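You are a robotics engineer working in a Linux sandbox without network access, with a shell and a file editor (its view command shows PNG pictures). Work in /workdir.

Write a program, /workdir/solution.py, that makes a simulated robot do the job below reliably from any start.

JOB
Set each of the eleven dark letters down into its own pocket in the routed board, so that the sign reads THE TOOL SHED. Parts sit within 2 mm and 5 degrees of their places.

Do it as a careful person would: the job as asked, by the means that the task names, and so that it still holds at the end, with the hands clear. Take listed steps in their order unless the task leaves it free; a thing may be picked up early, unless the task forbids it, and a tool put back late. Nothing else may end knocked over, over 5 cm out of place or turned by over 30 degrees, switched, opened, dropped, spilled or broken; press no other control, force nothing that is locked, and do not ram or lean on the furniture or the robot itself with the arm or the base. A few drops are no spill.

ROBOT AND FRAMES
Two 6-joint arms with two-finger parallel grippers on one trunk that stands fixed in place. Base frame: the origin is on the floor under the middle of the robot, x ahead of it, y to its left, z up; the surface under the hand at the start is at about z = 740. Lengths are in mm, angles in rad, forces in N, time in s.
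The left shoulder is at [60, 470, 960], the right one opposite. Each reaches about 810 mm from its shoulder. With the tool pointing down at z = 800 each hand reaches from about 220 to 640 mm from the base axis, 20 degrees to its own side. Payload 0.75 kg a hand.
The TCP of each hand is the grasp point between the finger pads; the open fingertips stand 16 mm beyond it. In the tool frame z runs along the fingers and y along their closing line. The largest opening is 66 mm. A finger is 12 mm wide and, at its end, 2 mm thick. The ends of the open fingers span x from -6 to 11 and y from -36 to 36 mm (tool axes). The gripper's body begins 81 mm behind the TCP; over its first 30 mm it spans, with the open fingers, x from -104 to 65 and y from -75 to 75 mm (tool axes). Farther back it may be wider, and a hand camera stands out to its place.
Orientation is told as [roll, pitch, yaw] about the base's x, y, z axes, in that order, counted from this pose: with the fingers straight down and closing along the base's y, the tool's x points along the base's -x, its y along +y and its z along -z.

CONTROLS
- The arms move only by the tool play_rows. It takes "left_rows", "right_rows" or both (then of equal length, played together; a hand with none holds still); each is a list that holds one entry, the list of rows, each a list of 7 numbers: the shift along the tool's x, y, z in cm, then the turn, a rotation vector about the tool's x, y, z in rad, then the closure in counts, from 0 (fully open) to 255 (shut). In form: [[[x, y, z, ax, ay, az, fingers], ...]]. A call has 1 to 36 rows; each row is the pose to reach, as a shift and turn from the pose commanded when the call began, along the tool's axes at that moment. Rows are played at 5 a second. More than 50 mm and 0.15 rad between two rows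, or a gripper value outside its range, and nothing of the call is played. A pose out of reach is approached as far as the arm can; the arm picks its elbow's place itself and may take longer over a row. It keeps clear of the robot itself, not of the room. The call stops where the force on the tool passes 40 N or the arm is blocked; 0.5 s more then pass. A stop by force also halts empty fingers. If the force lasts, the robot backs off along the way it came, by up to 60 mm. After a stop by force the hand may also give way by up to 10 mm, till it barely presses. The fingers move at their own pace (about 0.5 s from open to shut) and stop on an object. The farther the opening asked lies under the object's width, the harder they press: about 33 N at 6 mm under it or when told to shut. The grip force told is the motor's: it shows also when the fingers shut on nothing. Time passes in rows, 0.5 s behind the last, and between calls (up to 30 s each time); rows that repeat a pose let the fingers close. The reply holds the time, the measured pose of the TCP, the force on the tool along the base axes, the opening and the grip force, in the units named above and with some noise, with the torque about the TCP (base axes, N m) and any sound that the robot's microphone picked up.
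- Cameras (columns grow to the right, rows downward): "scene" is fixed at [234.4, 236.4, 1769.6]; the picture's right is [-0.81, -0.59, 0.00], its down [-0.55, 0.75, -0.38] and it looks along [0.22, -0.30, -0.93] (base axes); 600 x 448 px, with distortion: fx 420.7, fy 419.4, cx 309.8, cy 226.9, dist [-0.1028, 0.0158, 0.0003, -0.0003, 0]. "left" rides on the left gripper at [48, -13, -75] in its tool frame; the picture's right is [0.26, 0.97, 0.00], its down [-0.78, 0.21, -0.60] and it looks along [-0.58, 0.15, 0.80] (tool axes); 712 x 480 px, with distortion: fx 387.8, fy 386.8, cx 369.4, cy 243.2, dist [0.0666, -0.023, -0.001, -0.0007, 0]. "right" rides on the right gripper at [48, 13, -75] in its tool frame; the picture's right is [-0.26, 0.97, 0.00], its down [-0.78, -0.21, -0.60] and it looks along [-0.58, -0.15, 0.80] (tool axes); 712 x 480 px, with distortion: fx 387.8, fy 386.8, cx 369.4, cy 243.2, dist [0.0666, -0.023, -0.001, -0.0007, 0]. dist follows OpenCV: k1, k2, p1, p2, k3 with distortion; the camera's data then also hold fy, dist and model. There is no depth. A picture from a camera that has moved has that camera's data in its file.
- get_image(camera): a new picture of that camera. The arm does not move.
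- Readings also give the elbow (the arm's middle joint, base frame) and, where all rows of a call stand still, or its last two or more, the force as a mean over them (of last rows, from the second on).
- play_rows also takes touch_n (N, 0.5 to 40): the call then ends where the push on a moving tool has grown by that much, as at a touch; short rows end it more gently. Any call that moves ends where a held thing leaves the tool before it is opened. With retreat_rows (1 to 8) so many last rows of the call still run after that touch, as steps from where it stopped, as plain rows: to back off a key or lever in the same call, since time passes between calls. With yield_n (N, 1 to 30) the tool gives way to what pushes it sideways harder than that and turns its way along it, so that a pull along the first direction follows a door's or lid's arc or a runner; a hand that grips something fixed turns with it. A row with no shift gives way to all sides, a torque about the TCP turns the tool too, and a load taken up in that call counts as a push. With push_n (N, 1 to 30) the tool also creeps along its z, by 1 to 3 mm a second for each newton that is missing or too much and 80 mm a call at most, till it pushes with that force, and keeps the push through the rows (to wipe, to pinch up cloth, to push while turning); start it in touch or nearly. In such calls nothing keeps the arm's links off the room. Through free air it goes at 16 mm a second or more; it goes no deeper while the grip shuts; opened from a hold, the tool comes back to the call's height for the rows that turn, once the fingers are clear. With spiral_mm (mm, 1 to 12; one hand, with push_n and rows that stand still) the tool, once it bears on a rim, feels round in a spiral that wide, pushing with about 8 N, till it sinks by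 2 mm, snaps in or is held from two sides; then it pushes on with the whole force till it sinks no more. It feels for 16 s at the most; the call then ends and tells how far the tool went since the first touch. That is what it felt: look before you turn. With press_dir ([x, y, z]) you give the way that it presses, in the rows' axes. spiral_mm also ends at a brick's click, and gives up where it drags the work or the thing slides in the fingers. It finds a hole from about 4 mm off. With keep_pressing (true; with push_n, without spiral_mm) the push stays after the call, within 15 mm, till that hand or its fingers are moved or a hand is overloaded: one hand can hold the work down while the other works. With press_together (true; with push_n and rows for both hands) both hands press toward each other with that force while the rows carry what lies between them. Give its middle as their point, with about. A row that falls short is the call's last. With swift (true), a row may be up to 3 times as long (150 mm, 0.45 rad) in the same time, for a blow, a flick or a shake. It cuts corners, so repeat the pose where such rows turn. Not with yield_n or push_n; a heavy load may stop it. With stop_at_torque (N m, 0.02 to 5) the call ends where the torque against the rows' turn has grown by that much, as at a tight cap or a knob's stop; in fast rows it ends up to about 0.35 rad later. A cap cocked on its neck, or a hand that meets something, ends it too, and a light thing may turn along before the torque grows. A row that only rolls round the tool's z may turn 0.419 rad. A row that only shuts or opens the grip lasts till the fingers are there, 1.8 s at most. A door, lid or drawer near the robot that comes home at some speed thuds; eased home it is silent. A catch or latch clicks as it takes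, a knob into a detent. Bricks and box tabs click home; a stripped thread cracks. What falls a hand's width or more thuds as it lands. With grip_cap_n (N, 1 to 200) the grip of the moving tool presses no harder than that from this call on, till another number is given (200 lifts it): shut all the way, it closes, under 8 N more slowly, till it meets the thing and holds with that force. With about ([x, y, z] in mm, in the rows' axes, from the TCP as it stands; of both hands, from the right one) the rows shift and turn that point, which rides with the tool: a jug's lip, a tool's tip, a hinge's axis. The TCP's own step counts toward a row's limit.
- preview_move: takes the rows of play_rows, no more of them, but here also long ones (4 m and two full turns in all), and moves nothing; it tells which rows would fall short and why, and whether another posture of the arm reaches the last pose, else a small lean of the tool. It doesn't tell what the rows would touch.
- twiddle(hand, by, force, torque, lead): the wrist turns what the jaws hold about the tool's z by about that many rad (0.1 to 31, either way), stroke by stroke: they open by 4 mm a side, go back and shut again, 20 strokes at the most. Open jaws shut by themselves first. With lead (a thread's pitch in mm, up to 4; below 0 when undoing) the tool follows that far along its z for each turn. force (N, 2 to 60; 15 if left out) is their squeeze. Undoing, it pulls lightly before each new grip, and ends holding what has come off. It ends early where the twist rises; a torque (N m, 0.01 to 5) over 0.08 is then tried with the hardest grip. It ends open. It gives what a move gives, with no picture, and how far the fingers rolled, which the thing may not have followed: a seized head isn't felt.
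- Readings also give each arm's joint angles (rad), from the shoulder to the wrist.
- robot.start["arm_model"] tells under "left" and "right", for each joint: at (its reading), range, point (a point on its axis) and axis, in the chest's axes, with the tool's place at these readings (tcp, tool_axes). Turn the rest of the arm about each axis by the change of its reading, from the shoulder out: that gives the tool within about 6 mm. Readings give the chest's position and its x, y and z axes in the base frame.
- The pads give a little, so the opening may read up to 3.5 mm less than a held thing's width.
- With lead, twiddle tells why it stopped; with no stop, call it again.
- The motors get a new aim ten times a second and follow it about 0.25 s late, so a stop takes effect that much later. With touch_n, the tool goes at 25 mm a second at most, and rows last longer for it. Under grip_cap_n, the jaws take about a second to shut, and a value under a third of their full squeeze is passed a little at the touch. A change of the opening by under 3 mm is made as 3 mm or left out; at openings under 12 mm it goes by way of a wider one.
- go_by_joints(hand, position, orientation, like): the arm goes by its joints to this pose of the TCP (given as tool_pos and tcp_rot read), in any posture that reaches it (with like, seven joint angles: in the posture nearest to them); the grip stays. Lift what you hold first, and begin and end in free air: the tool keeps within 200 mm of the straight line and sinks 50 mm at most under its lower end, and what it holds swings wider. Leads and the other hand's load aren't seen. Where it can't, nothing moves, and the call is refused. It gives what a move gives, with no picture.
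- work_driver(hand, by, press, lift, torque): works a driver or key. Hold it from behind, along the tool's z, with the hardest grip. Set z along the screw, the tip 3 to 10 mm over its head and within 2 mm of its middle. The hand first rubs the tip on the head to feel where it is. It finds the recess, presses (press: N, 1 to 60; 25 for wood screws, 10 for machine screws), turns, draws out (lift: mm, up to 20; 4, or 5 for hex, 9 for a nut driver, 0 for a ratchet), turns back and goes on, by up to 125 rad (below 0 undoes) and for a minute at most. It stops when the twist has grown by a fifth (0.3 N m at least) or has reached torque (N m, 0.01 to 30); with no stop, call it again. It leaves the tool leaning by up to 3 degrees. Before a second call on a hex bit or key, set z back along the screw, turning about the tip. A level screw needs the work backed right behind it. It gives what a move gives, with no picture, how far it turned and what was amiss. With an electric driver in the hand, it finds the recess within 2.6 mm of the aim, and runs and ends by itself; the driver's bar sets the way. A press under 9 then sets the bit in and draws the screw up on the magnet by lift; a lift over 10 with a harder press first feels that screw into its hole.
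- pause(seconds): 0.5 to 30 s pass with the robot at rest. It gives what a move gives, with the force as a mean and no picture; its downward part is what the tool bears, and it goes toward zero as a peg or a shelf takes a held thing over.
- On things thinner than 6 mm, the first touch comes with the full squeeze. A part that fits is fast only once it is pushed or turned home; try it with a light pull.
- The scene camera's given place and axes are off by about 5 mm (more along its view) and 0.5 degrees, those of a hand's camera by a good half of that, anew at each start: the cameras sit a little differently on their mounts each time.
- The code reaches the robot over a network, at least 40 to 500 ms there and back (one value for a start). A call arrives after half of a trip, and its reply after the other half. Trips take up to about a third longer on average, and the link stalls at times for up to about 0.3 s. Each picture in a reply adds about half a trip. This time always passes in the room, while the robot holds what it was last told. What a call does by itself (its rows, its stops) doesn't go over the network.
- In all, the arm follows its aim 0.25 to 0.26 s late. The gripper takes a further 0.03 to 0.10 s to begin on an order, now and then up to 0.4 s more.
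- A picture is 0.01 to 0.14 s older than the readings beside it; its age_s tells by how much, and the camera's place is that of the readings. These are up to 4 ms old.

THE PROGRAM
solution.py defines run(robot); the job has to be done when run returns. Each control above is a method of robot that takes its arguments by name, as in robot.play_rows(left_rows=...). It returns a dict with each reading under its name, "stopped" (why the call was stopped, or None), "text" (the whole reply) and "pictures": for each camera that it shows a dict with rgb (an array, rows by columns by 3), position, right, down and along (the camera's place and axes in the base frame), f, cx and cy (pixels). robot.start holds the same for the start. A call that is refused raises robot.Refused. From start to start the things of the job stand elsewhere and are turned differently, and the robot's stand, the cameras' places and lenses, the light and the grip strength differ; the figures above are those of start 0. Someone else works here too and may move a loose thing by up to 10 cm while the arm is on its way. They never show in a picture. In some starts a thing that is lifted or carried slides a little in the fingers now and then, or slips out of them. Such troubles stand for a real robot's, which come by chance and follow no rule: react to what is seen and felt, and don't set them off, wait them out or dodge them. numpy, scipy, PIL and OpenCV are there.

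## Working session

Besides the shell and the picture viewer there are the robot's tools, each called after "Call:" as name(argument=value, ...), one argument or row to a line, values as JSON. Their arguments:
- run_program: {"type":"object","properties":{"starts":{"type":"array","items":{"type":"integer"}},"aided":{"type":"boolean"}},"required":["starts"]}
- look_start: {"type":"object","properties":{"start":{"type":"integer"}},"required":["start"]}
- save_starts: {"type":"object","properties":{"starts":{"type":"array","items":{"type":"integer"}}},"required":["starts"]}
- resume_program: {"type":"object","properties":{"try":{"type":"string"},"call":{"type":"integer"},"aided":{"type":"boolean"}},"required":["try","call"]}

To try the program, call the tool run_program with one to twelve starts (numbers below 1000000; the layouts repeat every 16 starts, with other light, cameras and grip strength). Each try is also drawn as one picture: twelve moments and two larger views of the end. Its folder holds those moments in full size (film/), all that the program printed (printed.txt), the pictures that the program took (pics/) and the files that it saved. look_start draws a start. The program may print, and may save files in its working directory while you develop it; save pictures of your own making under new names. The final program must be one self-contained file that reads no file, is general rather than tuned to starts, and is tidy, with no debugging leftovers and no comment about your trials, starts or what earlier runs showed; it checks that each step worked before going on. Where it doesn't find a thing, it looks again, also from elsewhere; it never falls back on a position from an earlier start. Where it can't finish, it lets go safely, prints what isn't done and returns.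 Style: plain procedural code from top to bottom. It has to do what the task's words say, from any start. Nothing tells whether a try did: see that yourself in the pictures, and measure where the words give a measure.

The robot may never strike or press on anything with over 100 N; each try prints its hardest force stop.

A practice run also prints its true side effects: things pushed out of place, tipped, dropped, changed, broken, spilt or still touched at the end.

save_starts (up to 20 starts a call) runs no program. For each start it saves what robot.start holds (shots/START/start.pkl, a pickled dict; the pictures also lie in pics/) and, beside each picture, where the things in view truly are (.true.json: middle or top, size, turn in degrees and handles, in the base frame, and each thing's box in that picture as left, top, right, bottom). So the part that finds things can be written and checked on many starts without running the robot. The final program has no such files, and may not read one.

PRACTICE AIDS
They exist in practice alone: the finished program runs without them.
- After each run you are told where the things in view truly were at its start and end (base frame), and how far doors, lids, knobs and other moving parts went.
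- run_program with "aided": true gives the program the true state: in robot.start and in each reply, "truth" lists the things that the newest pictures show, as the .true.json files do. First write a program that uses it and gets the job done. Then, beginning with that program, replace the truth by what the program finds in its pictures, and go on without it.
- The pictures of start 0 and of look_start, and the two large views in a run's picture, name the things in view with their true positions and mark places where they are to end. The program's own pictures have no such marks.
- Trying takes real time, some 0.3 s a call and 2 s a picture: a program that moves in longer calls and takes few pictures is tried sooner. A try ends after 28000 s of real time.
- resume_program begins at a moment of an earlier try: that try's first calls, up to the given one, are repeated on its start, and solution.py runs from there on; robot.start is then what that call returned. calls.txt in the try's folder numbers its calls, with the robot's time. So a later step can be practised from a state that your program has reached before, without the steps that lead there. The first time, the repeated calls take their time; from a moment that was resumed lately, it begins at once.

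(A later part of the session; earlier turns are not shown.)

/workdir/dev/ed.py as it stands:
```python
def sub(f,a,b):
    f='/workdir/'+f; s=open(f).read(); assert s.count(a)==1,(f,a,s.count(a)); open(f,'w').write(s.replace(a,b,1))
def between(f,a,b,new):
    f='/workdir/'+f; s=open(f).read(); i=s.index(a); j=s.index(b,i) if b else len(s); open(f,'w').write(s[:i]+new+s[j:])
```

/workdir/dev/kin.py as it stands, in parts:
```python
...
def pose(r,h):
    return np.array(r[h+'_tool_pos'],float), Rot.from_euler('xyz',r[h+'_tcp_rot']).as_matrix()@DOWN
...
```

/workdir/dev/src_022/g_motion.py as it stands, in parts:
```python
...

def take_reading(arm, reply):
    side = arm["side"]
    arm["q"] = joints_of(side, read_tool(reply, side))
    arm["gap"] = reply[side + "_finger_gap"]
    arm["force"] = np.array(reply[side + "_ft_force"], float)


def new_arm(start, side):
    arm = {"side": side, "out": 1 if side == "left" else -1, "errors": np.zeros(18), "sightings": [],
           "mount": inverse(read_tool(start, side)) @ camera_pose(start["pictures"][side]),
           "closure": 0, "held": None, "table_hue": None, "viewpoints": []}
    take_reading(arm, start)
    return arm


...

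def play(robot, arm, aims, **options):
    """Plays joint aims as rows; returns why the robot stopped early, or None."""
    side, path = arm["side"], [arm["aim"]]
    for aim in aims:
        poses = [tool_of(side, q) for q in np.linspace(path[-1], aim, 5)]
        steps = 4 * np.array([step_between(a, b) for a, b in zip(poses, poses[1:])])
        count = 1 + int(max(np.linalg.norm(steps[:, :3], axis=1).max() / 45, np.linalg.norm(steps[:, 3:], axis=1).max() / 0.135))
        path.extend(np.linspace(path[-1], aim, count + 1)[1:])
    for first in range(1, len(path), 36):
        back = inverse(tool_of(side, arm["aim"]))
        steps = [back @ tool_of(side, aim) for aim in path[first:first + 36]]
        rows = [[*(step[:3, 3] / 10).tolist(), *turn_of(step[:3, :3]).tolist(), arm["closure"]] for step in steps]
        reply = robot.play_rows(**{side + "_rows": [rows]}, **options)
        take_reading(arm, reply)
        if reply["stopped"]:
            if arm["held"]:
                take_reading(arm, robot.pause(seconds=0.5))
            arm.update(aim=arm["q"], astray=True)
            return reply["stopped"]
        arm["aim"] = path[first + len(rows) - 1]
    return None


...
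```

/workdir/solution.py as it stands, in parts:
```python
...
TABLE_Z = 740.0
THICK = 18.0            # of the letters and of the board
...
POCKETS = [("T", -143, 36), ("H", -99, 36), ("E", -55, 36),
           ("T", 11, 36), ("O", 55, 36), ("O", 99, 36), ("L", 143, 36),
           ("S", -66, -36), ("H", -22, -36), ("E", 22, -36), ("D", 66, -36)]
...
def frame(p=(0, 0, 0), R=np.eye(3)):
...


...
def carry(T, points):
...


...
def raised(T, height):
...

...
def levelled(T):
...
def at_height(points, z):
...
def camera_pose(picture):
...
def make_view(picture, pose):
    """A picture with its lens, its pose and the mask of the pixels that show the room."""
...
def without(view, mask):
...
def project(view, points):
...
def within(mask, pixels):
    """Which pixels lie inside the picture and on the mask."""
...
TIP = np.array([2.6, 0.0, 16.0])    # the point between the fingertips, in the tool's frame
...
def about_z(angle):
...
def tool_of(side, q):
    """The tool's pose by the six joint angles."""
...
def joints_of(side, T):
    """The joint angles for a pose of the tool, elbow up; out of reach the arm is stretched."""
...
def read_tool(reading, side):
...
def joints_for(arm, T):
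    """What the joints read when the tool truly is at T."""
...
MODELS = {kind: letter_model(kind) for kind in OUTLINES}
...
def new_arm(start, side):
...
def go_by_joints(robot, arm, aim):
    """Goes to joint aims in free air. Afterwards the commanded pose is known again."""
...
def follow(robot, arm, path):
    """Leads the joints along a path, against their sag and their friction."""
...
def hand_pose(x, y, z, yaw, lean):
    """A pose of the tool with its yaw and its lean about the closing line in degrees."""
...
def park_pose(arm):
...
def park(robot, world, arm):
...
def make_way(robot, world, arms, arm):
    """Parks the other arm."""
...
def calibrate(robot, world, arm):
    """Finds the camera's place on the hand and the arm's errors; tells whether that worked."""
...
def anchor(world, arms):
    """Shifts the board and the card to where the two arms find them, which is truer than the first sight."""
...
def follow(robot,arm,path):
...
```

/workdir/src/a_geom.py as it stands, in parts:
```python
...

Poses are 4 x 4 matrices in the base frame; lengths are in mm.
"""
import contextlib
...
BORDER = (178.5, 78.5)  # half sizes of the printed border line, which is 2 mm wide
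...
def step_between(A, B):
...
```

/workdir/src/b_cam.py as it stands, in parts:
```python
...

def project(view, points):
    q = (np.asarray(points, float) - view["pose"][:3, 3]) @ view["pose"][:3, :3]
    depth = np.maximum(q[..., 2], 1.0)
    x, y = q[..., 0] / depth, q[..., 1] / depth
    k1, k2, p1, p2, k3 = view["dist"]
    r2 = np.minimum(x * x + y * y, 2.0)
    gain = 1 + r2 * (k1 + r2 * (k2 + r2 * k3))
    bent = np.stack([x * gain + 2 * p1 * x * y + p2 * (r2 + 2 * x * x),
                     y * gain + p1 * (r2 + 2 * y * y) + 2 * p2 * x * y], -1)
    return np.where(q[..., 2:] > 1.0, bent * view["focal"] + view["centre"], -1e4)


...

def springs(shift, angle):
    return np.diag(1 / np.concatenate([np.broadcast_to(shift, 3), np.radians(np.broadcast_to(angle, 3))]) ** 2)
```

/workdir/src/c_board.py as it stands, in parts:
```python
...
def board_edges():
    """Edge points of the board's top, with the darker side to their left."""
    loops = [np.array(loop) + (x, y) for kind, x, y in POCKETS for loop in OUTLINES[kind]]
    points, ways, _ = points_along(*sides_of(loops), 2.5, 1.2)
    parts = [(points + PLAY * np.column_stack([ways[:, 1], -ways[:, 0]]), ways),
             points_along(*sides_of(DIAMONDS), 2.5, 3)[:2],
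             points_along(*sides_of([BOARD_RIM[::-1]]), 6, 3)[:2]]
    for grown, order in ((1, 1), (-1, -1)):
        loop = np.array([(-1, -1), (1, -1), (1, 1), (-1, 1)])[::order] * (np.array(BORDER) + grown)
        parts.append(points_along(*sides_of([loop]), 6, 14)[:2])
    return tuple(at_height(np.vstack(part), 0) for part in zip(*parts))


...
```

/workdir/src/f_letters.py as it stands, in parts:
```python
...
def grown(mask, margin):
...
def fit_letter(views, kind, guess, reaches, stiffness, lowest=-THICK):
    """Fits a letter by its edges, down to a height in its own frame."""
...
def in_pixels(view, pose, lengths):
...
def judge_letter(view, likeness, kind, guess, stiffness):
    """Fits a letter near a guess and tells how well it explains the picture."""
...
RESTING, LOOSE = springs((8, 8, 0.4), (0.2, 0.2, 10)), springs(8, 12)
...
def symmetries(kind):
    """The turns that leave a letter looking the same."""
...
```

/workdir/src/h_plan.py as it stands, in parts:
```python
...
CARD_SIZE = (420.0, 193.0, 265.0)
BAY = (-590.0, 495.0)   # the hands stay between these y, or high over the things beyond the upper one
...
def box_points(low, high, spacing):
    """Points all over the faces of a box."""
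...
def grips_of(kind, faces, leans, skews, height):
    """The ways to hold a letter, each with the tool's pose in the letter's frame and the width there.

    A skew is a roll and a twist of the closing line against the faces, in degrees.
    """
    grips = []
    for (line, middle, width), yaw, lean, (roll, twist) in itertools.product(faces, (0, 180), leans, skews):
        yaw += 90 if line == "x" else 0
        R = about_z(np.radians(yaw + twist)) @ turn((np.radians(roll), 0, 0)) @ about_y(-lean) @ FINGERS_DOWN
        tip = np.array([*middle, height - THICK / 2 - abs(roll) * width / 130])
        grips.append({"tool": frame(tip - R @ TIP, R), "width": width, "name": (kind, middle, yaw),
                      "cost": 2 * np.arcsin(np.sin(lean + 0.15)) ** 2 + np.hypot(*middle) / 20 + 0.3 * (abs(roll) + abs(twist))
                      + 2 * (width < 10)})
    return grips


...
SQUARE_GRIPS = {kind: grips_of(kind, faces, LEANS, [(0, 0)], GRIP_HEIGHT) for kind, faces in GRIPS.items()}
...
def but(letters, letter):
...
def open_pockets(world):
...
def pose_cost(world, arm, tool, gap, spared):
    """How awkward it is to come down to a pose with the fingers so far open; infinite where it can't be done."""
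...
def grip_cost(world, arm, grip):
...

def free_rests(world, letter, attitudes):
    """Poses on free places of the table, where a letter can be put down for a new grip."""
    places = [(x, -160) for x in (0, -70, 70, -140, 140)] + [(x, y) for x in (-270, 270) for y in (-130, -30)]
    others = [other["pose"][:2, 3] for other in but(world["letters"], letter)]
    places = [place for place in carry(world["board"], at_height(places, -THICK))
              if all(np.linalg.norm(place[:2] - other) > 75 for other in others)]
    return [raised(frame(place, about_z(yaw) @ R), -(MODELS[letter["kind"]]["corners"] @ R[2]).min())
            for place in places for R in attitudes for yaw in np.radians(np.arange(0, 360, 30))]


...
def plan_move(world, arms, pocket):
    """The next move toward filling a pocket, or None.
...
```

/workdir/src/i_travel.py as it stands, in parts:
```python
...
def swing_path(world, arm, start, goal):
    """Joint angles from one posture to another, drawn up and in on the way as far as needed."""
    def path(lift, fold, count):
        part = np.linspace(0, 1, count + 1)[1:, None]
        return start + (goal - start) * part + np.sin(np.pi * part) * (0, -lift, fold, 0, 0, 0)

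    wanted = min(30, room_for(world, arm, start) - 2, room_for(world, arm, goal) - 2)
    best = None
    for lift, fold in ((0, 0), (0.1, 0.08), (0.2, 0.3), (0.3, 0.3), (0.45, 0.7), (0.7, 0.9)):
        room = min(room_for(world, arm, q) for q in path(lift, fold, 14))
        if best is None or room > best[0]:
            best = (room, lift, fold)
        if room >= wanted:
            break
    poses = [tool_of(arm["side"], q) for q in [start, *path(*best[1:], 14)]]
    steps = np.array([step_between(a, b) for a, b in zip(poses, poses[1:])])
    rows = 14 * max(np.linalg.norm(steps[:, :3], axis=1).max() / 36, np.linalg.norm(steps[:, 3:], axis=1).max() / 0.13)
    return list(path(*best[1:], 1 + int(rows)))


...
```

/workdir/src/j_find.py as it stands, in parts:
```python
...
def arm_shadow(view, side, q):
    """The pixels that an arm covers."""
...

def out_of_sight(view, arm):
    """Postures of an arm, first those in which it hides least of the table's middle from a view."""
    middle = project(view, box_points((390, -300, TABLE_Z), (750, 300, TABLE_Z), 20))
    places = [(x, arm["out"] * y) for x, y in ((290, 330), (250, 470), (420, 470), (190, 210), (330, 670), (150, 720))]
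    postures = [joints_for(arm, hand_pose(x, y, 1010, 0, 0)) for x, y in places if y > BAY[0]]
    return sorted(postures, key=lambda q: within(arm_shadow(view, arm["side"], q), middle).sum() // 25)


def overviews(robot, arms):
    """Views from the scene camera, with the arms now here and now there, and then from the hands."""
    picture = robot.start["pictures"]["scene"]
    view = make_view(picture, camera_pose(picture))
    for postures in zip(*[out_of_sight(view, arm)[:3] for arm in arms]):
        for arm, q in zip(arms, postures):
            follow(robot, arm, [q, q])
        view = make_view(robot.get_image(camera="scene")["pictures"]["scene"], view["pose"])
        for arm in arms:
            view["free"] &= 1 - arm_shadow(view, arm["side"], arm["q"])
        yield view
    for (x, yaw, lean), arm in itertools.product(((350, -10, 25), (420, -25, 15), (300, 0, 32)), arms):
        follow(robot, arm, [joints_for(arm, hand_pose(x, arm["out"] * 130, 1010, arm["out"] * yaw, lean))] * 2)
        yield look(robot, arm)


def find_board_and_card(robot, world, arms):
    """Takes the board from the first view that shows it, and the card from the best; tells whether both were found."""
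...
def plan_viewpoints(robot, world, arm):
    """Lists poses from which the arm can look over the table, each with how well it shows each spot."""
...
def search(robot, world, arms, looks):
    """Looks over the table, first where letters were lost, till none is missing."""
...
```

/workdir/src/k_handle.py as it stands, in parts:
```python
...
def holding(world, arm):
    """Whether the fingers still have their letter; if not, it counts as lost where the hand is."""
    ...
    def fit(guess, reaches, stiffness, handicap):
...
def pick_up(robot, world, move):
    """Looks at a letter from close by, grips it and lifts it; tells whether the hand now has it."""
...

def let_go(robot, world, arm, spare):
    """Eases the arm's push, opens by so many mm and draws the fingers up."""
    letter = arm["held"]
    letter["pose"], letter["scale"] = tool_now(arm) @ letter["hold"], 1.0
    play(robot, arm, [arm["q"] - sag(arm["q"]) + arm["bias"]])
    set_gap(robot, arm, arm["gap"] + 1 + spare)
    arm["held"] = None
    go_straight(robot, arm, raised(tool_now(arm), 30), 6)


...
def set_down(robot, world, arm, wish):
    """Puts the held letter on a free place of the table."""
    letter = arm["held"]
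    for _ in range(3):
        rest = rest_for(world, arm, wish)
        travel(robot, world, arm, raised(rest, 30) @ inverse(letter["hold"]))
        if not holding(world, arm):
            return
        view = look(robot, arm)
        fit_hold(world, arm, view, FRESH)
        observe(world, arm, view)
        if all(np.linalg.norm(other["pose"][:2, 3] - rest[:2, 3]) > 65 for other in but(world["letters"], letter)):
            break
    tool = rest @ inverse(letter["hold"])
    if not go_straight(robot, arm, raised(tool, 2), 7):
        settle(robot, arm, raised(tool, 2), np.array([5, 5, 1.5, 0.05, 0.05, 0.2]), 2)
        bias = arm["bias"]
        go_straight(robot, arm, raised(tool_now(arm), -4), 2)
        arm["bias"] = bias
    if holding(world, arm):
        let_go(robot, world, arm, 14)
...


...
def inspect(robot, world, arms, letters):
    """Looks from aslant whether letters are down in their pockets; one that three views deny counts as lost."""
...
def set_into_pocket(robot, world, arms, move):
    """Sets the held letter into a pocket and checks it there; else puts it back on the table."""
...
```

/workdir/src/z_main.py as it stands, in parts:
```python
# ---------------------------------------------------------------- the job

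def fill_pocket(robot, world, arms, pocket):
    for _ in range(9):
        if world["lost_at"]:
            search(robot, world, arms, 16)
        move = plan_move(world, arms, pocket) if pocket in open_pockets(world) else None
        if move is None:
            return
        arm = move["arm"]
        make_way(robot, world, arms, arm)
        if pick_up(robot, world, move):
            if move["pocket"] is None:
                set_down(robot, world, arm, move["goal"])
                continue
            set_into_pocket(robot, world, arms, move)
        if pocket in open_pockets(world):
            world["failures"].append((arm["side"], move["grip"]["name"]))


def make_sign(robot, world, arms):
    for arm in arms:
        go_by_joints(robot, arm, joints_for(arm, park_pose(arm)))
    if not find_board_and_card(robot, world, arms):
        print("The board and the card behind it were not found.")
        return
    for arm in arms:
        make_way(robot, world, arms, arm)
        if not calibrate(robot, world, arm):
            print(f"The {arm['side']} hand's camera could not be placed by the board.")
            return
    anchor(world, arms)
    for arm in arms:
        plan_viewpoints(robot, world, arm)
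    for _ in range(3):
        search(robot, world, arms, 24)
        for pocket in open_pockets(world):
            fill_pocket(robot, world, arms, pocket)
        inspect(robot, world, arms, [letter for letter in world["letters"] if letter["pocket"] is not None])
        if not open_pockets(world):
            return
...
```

View /workdir/pics/w1.png

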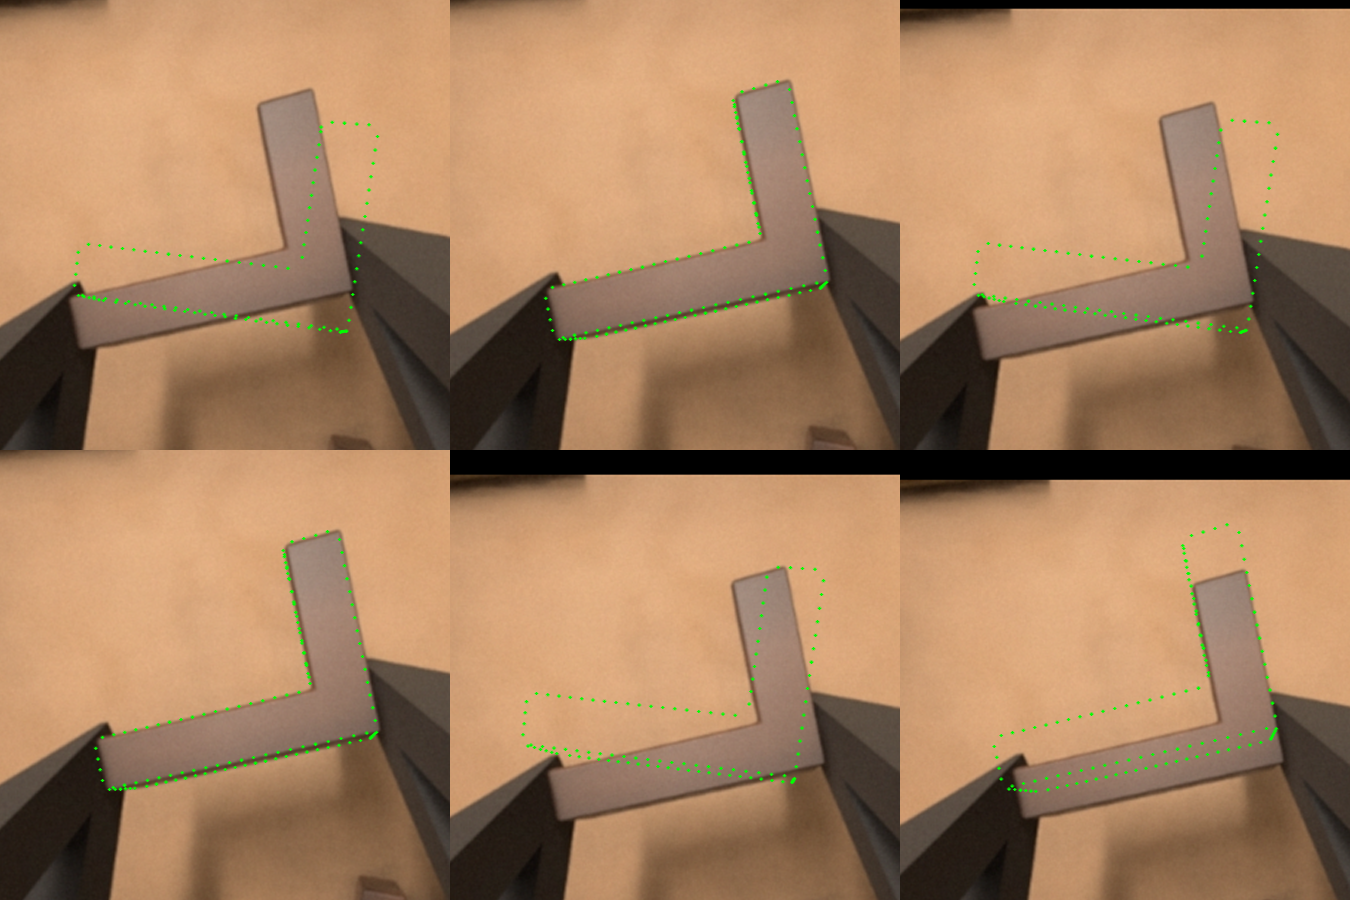

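```bash
cd /workdir && python3 - <<'EOF'
exec(open('dev/ed.py').read())
sub('src/h_plan.py','''    others = [other["pose"][:2, 3] for other in but(world["letters"], letter)]
    places = [place for place in carry(world["board"], at_height(places, -THICK))
              if all(np.linalg.norm(place[:2] - other) > 75 for other in others)]
    return [raised(frame(place, about_z(yaw) @ R), -(MODELS[letter["kind"]]["corners"] @ R[2]).min())
            for place in places for R in attitudes for yaw in np.radians(np.arange(0, 360, 30))]
''','''    places = carry(world["board"], at_height(places, -THICK))
    rooms = np.array([min(75, room_at(world, place, letter)) for place in places])
    return [raised(frame(place, about_z(yaw) @ R), -(MODELS[letter["kind"]]["corners"] @ R[2]).min())
            for place in places[rooms == rooms.max()] for R in attitudes for yaw in np.radians(np.arange(0, 360, 30))]
''')
sub('src/h_plan.py','''def free_rests(world''','''def room_at(world, place, spared):
    """How far a place is from the nearest letter, but for the spared one."""
    others = but(world["letters"], spared)
    return min((np.linalg.norm(other["pose"][:2, 3] - place[:2]) for other in others), default=np.inf)


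def free_rests(world''')
sub('src/k_handle.py','''        if all(np.linalg.norm(other["pose"][:2, 3] - rest[:2, 3]) > 65 for other in but(world["letters"], letter)):
''','''        if room_at(world, rest[:3, 3], letter) > 65:
''')
between('src/j_find.py','def out_of_sight','    for (x, yaw, lean), arm in','''def scene_view(reply):
    picture = reply["pictures"]["scene"]
    return make_view(picture, camera_pose(picture))


def out_of_sight(view, arm):
    """Postures of an arm, first those in which it hides least of the table's middle from a view."""
    middle = project(view, box_points((390, -300, TABLE_Z), (750, 300, TABLE_Z), 20))
    places = [(290, 330), (250, 470), (420, 470), (190, 210), (330, 670), (150, 720)]
    poses = [hand_pose(x, arm["out"] * y, 1010, 0, 0) for x, y in places]
    postures = [joints_for(arm, pose) for pose in poses if pose[1, 3] > BAY[0]]
    return sorted(postures, key=lambda q: within(arm_shadow(view, arm["side"], q), middle).sum() // 25)


def overviews(robot, arms):
    """Views from the scene camera, with the arms now here and now there, and then from the hands."""
    for postures in zip(*[out_of_sight(scene_view(robot.start), arm)[:3] for arm in arms]):
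        for arm, q in zip(arms, postures):
            follow(robot, arm, [q, q])
        view = scene_view(robot.get_image(camera="scene"))
        for arm in arms:
            view = without(view, arm_shadow(view, arm["side"], arm["q"]))
        yield view
''')
open('src/z_main.py','w').write('''# ---------------------------------------------------------------- the job

def fill_pocket(robot, world, arms, pocket):
    """Moves letters till one sits in the pocket, or no move is left to try."""
    for _ in range(9):
        if world["lost_at"]:
            search(robot, world, arms, 16)
        move = plan_move(world, arms, pocket) if pocket in open_pockets(world) else None
        if move is None:
            return
        arm = move["arm"]
        make_way(robot, world, arms, arm)
        if pick_up(robot, world, move):
            if move["pocket"] is None:
                set_down(robot, world, arm, move["goal"])
                continue
            set_into_pocket(robot, world, arms, move)
        if pocket in open_pockets(world):
            world["failures"].append((arm["side"], move["grip"]["name"]))


def make_sign(robot, world, arms):
    """Finds the board, calibrates both arms on it, fills the pockets in reading order and checks them."""
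    for arm in arms:
        go_by_joints(robot, arm, joints_for(arm, park_pose(arm)))
    if not find_board_and_card(robot, world, arms):
        print("The board and the card behind it were not found.")
        return
    for arm in arms:
        make_way(robot, world, arms, arm)
        if not calibrate(robot, world, arm):
            print(f"The {arm['side']} hand's camera could not be placed by the board.")
            return
    anchor(world, arms)
    for arm in arms:
        plan_viewpoints(robot, world, arm)
    for _ in range(3):
        search(robot, world, arms, 24)
        for pocket in open_pockets(world):
            fill_pocket(robot, world, arms, pocket)
        inspect(robot, world, arms, [letter for letter in world["letters"] if letter["pocket"] is not None])
        if not open_pockets(world):
            return


def withdraw(robot, world, arms):
    """Puts down what the hands still hold, and takes them to where they leave the sign in plain view."""
    for arm in arms:
        if holding(world, arm):
            set_down(robot, world, arm, levelled(arm["held"]["pose"]))
        park(robot, world, arm)
    for arm in arms:
        follow(robot, arm, out_of_sight(scene_view(robot.start), arm)[:1])


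def run(robot):
    arms = [new_arm(robot.start, side) for side in ("right", "left")]
    world = {"letters": [], "failures": [], "lost_at": []}
    try:
        make_sign(robot, world, arms)
    except robot.Refused as refusal:
        print("The robot refused a move:", refusal)
    if "card" in world:
        withdraw(robot, world, arms)
    for pocket in open_pockets(world):
        print(f"Not done: the {POCKETS[pocket][0]} in pocket {pocket + 1} of {len(POCKETS)}.")
''')
EOF
cat > dev/lint.py <<'EOF'
import ast,re,builtins
s=open('/workdir/solution.py').read(); t=ast.parse(s)
for i,l in enumerate(s.split('\n'),1):
    if len(l)>120: print('LONG',i,len(l),l)
    if l!=l.rstrip(): print('TRAIL',i)
loads={n.id for n in ast.walk(t) if isinstance(n,ast.Name) and isinstance(n.ctx,ast.Load)}
top=[]
for n in t.body:
    if isinstance(n,ast.FunctionDef): top.append(n.name)
    elif isinstance(n,ast.Assign): top+=[m.id for x in n.targets for m in ast.walk(x) if isinstance(m,ast.Name)]
    elif isinstance(n,(ast.Import,ast.ImportFrom)): top+=[a.asname or a.name for a in n.names]
print('unused top',[x for x in top if x not in loads], 'dups',[x for x in top if top.count(x)>1])
for f in t.body:
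    if isinstance(f,ast.FunctionDef):
        ld={n.id for n in ast.walk(f) if isinstance(n,ast.Name) and isinstance(n.ctx,ast.Load)}
        st={n.id for n in ast.walk(f) if isinstance(n,ast.Name) and isinstance(n.ctx,ast.Store)}|{a.arg for a in ast.walk(f) if isinstance(a,ast.arg)}|{g.name for g in ast.walk(f) if isinstance(g,ast.FunctionDef) and g is not f}
        if st-ld-{'_'}: print('unused',f.name,st-ld-{'_'})
        if ld-st-set(top)-set(dir(builtins))-{'refusal'}: print('UNDEFINED',f.name,ld-st-set(top)-set(dir(builtins)))
        if st&set(top): print('shadow',f.name,st&set(top))
print('blank issues',[s[:m.start()].count('\n') for m in re.finditer(r'\n{4,}|[^\n]\n\n?(?=# -----)',s)])
print('no doc',[f.name for f in t.body if isinstance(f,ast.FunctionDef) and not ast.get_docstring(f) and f.end_lineno-f.lineno>4])
EOF
dev/build.sh && python3 dev/lint.py
```

```text
1858 solution.py
LONG 654 123     return min((pose @ same for same in symmetries(kind)), key=lambda alike: np.linalg.norm(step_between(alike, goal)[3:]))
LONG 686 121         fits = sorted((judge_letter(view, likeness, kind, pose, LOOSE) for pose in poses), key=lambda fit: -fit["score"])
LONG 750 129         count = 1 + int(max(np.linalg.norm(steps[:, :3], axis=1).max() / 45, np.linalg.norm(steps[:, 3:], axis=1).max() / 0.135))
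LONG 851 124 BODY_POINTS = np.vstack([box_points((-42, -76, -150), (40, 76, -81), 22), box_points((-104, -33, -150), (-42, 33, -81), 22),
LONG 867 127                       "cost": 2 * np.arcsin(np.sin(lean + 0.15)) ** 2 + np.hypot(*middle) / 20 + 0.3 * (abs(roll) + abs(twist))
LONG 994 122                 cost = pose_cost(world, arm, seat @ grip["tool"], grip["width"] + 6, letter) + grip_cost(world, arm, grip)
LONG 996 124                     moves.append({"letter": letter, "arm": arm, "grip": grip, "goal": seat, "pocket": pocket, "cost": cost})
LONG 1284 123         _, score, _, (i, j) = cv2.minMaxLoc(cv2.blur(step, (int(CARD_SIZE[0] / 3) | 1, 3), borderType=cv2.BORDER_CONSTANT))
LONG 1346 123 SPOTS = at_height(np.stack(np.meshgrid(np.arange(240, 861, 25), np.arange(-540, 511, 25)), -1).reshape(-1, 2), TABLE_Z + 9)
LONG 1487 121     _, share, count = fit_letter([without(view, grown(neighbours, 1))], kind, seat, in_pixels(view, seat, (1, 0.6, 0.5)),
unused top ['run'] dups []
shadow board_edges {'grown'}
unused let_go {'world'}
blank issues [10]
no doc ['project', 'silhouette', 'new_arm', 'run']
```

```bash
cd /workdir && python3 - <<'EOF'
exec(open('dev/ed.py').read())
sub('src/f_letters.py','''    return min((pose @ same for same in symmetries(kind)), key=lambda alike: np.linalg.norm(step_between(alike, goal)[3:]))
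''','''    poses = [pose @ same for same in symmetries(kind)]
    return min(poses, key=lambda alike: np.linalg.norm(step_between(alike, goal)[3:]))
''')
sub('src/f_letters.py','''        fits = sorted((judge_letter(view, likeness, kind, pose, LOOSE) for pose in poses), key=lambda fit: -fit["score"])
        guesses += [fit["pose"] for fit in fits[:10]]
''','''        fits = [judge_letter(view, likeness, kind, pose, LOOSE) for pose in poses]
        guesses += [fit["pose"] for fit in sorted(fits, key=lambda fit: -fit["score"])[:10]]
''')
sub('src/g_motion.py','''        poses = [tool_of(side, q) for q in np.linspace(path[-1], aim, 5)]
        steps = 4 * np.array([step_between(a, b) for a, b in zip(poses, poses[1:])])
        count = 1 + int(max(np.linalg.norm(steps[:, :3], axis=1).max() / 45, np.linalg.norm(steps[:, 3:], axis=1).max() / 0.135))
''','''        count = rows_needed(side, np.linspace(path[-1], aim, 5), 45, 0.135)
''')
sub('src/g_motion.py','''def play(robot''','''def rows_needed(side, path, shift, angle):
    """Into how many rows an evenly spaced path of the joints has to be cut, for so many mm and rad to a row."""
    poses = [tool_of(side, q) for q in path]
    steps = np.array([step_between(a, b) for a, b in zip(poses, poses[1:])])
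    longest = np.linalg.norm(steps.reshape(-1, 2, 3), axis=2).max(0)
    return 1 + int(len(steps) * (longest / (shift, angle)).max())


def play(robot''')
sub('src/i_travel.py','''    poses = [tool_of(arm["side"], q) for q in [start, *path(*best[1:], 14)]]
    steps = np.array([step_between(a, b) for a, b in zip(poses, poses[1:])])
    rows = 14 * max(np.linalg.norm(steps[:, :3], axis=1).max() / 36, np.linalg.norm(steps[:, 3:], axis=1).max() / 0.13)
    return list(path(*best[1:], 1 + int(rows)))
''','''    _, lift, fold = best
    return list(path(lift, fold, rows_needed(arm["side"], [start, *path(lift, fold, 14)], 36, 0.13)))
''')
sub('src/h_plan.py','''BODY_POINTS = np.vstack([box_points((-42, -76, -150), (40, 76, -81), 22), box_points((-104, -33, -150), (-42, 33, -81), 22),
                         box_points((40, -28, -100), (66, 28, -80), 14), box_points((40, -26, -80), (58, 26, -67), 14)])
''','''BODY_POINTS = np.vstack([box_points((-42, -76, -150), (40, 76, -81), 22),
                         box_points((-104, -33, -150), (-42, 33, -81), 22),
                         box_points((40, -28, -100), (66, 28, -80), 14),
                         box_points((40, -26, -80), (58, 26, -67), 14)])
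''')
sub('src/h_plan.py','''        grips.append({"tool": frame(tip - R @ TIP, R), "width": width, "name": (kind, middle, yaw),
                      "cost": 2 * np.arcsin(np.sin(lean + 0.15)) ** 2 + np.hypot(*middle) / 20 + 0.3 * (abs(roll) + abs(twist))
                      + 2 * (width < 10)})
''','''        cost = (2 * np.arcsin(np.sin(lean + 0.15)) ** 2 + np.hypot(*middle) / 20 + 0.3 * (abs(roll) + abs(twist))
                + 2 * (width < 10))
        grips.append({"tool": frame(tip - R @ TIP, R), "width": width, "name": (kind, middle, yaw), "cost": cost})
''')
sub('src/h_plan.py','''        for arm in arms:
            for grip in SQUARE_GRIPS[letter["kind"]]:
                cost = pose_cost(world, arm, seat @ grip["tool"], grip["width"] + 6, letter) + grip_cost(world, arm, grip)
                if np.isfinite(cost):
                    moves.append({"letter": letter, "arm": arm, "grip": grip, "goal": seat, "pocket": pocket, "cost": cost})
''','''        for arm, grip in itertools.product(arms, SQUARE_GRIPS[letter["kind"]]):
            cost = pose_cost(world, arm, seat @ grip["tool"], grip["width"] + 6, letter) + grip_cost(world, arm, grip)
            if np.isfinite(cost):
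                moves.append({"letter": letter, "arm": arm, "grip": grip, "goal": seat, "pocket": pocket, "cost": cost})
''')
sub('src/j_find.py','''        _, score, _, (i, j) = cv2.minMaxLoc(cv2.blur(step, (int(CARD_SIZE[0] / 3) | 1, 3), borderType=cv2.BORDER_CONSTANT))
''','''        foot = cv2.blur(step, (int(CARD_SIZE[0] / 3) | 1, 3), borderType=cv2.BORDER_CONSTANT)
        _, score, _, (i, j) = cv2.minMaxLoc(foot)
''')
sub('src/j_find.py','''SPOTS = at_height(np.stack(np.meshgrid(np.arange(240, 861, 25), np.arange(-540, 511, 25)), -1).reshape(-1, 2), TABLE_Z + 9)
''','''# A grid over the part of the table that is searched.
SPOTS = np.array([(x, y, TABLE_Z + THICK / 2) for y in range(-540, 511, 25) for x in range(240, 861, 25)])
''')
sub('src/j_find.py','''    _, share, count = fit_letter([without(view, grown(neighbours, 1))], kind, seat, in_pixels(view, seat, (1, 0.6, 0.5)),
                                 springs((0.3, 0.3, 0.15), (0.15, 0.15, 0.6)), 8)
''','''    view, seated = without(view, grown(neighbours, 1)), springs((0.3, 0.3, 0.15), (0.15, 0.15, 0.6))
    _, share, count = fit_letter([view], kind, seat, in_pixels(view, seat, (1, 0.6, 0.5)), seated, 8)
''')
sub('src/c_board.py','''    for grown, order in ((1, 1), (-1, -1)):
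        loop = np.array([(-1, -1), (1, -1), (1, 1), (-1, 1)])[::order] * (np.array(BORDER) + grown)
''','''    for side in (1, -1):
        loop = np.array([(-1, -1), (1, -1), (1, 1), (-1, 1)])[::side] * (np.array(BORDER) + side)
''')
s=open('src/k_handle.py').read().replace('let_go(robot, world, arm','let_go(robot, arm'); open('src/k_handle.py','w').write(s)
sub('src/b_cam.py','''def project(view, points):
''','''def project(view, points):
    """The pixels of points; those behind the camera come out far outside the picture."""
''')
sub('src/g_motion.py','''def new_arm(start, side):
''','''def new_arm(start, side):
    """All that is known of an arm: its calibration, its camera's mount, its readings and what it holds."""
''')
sub('src/g_motion.py','''def take_reading(arm, reply):
    side = arm["side"]
    arm["q"] = joints_of(side, read_tool(reply, side))
    arm["gap"] = reply[side + "_finger_gap"]
    arm["force"] = np.array(reply[side + "_ft_force"], float)
''','''def take_reading(arm, reply):
    side = arm["side"]
    arm["q"] = joints_of(side, read_tool(reply, side))
    arm["gap"] = reply[side + "_finger_gap"]
''')
sub('src/b_cam.py','''def springs(shift, angle):
''','''def springs(shift, angle):
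    """The stiffness of a fit that may stray by about so many mm and degrees."""
''')
sub('src/a_geom.py','''Poses are 4 x 4 matrices in the base frame; lengths are in mm.
''','''The scene camera finds the board. Each arm then calibrates itself against it with its hand camera, which also finds
the letters. A letter is gripped, measured in the fingers, circled on its pocket with a light push till it sinks,
and checked there. One that was moved or has slipped out is searched for and picked up again.

Poses are 4 x 4 matrices in the base frame; lengths are in mm. What is known of the things is kept in the dict "world".
''')
EOF
grep -n '"force"\]' src/*.py; dev/build.sh && python3 dev/lint.py; grep -n '#' solution.py | grep -v '# -----' | cut -c1-150
```

```text
1872 solution.py
unused top ['run'] dups []
blank issues [14]
no doc ['silhouette', 'run']
20:THICK = 18.0            # of the letters and of the board
22:PLAY = 0.4              # between a letter and the wall of its pocket
23:ROUNDING = 0.2          # a letter's edges show this much inside its outline
25:# Outlines about a letter's middle, with the material to the left of each edge.
42:# The pockets in reading order, about the middle of the board's top.
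50:BORDER = (178.5, 78.5)  # half sizes of the printed border line, which is 2 mm wide
339:TIP = np.array([2.6, 0.0, 16.0])    # the point between the fingertips, in the tool's frame
342:# How far the joints' zeros, the arm's base and the tool may lie from where they are read.
427:# A finger in the tool's frame, with y counted outward from its tip's inner face.
835:# Where a letter has two faces opposite each other: the closing line, its middle, and the width there.
845:# Poorer ones, for a letter that has fallen on its edge.
848:GRIP_HEIGHT = 11.0      # of the fingertips over a letter's underside
849:LEANS = np.radians(np.arange(-40, 57, 4))   # about the closing line; below zero the camera is on top
850:CARRY_Z = 808.0         # the fingertips travel at least this high
852:BAY = (-590.0, 495.0)   # the hands stay between these y, or high over the things beyond the upper one
853:STAND = (178.0, 930.0)  # the robot's own stand reaches to this x and z
863:# The gripper's rail, its motor and the camera.
1359:# A grid over the part of the table that is searched.
1705:PRESS = 7.0             # the arm is aimed this far under what the letter bears on, which makes about 5 N
```

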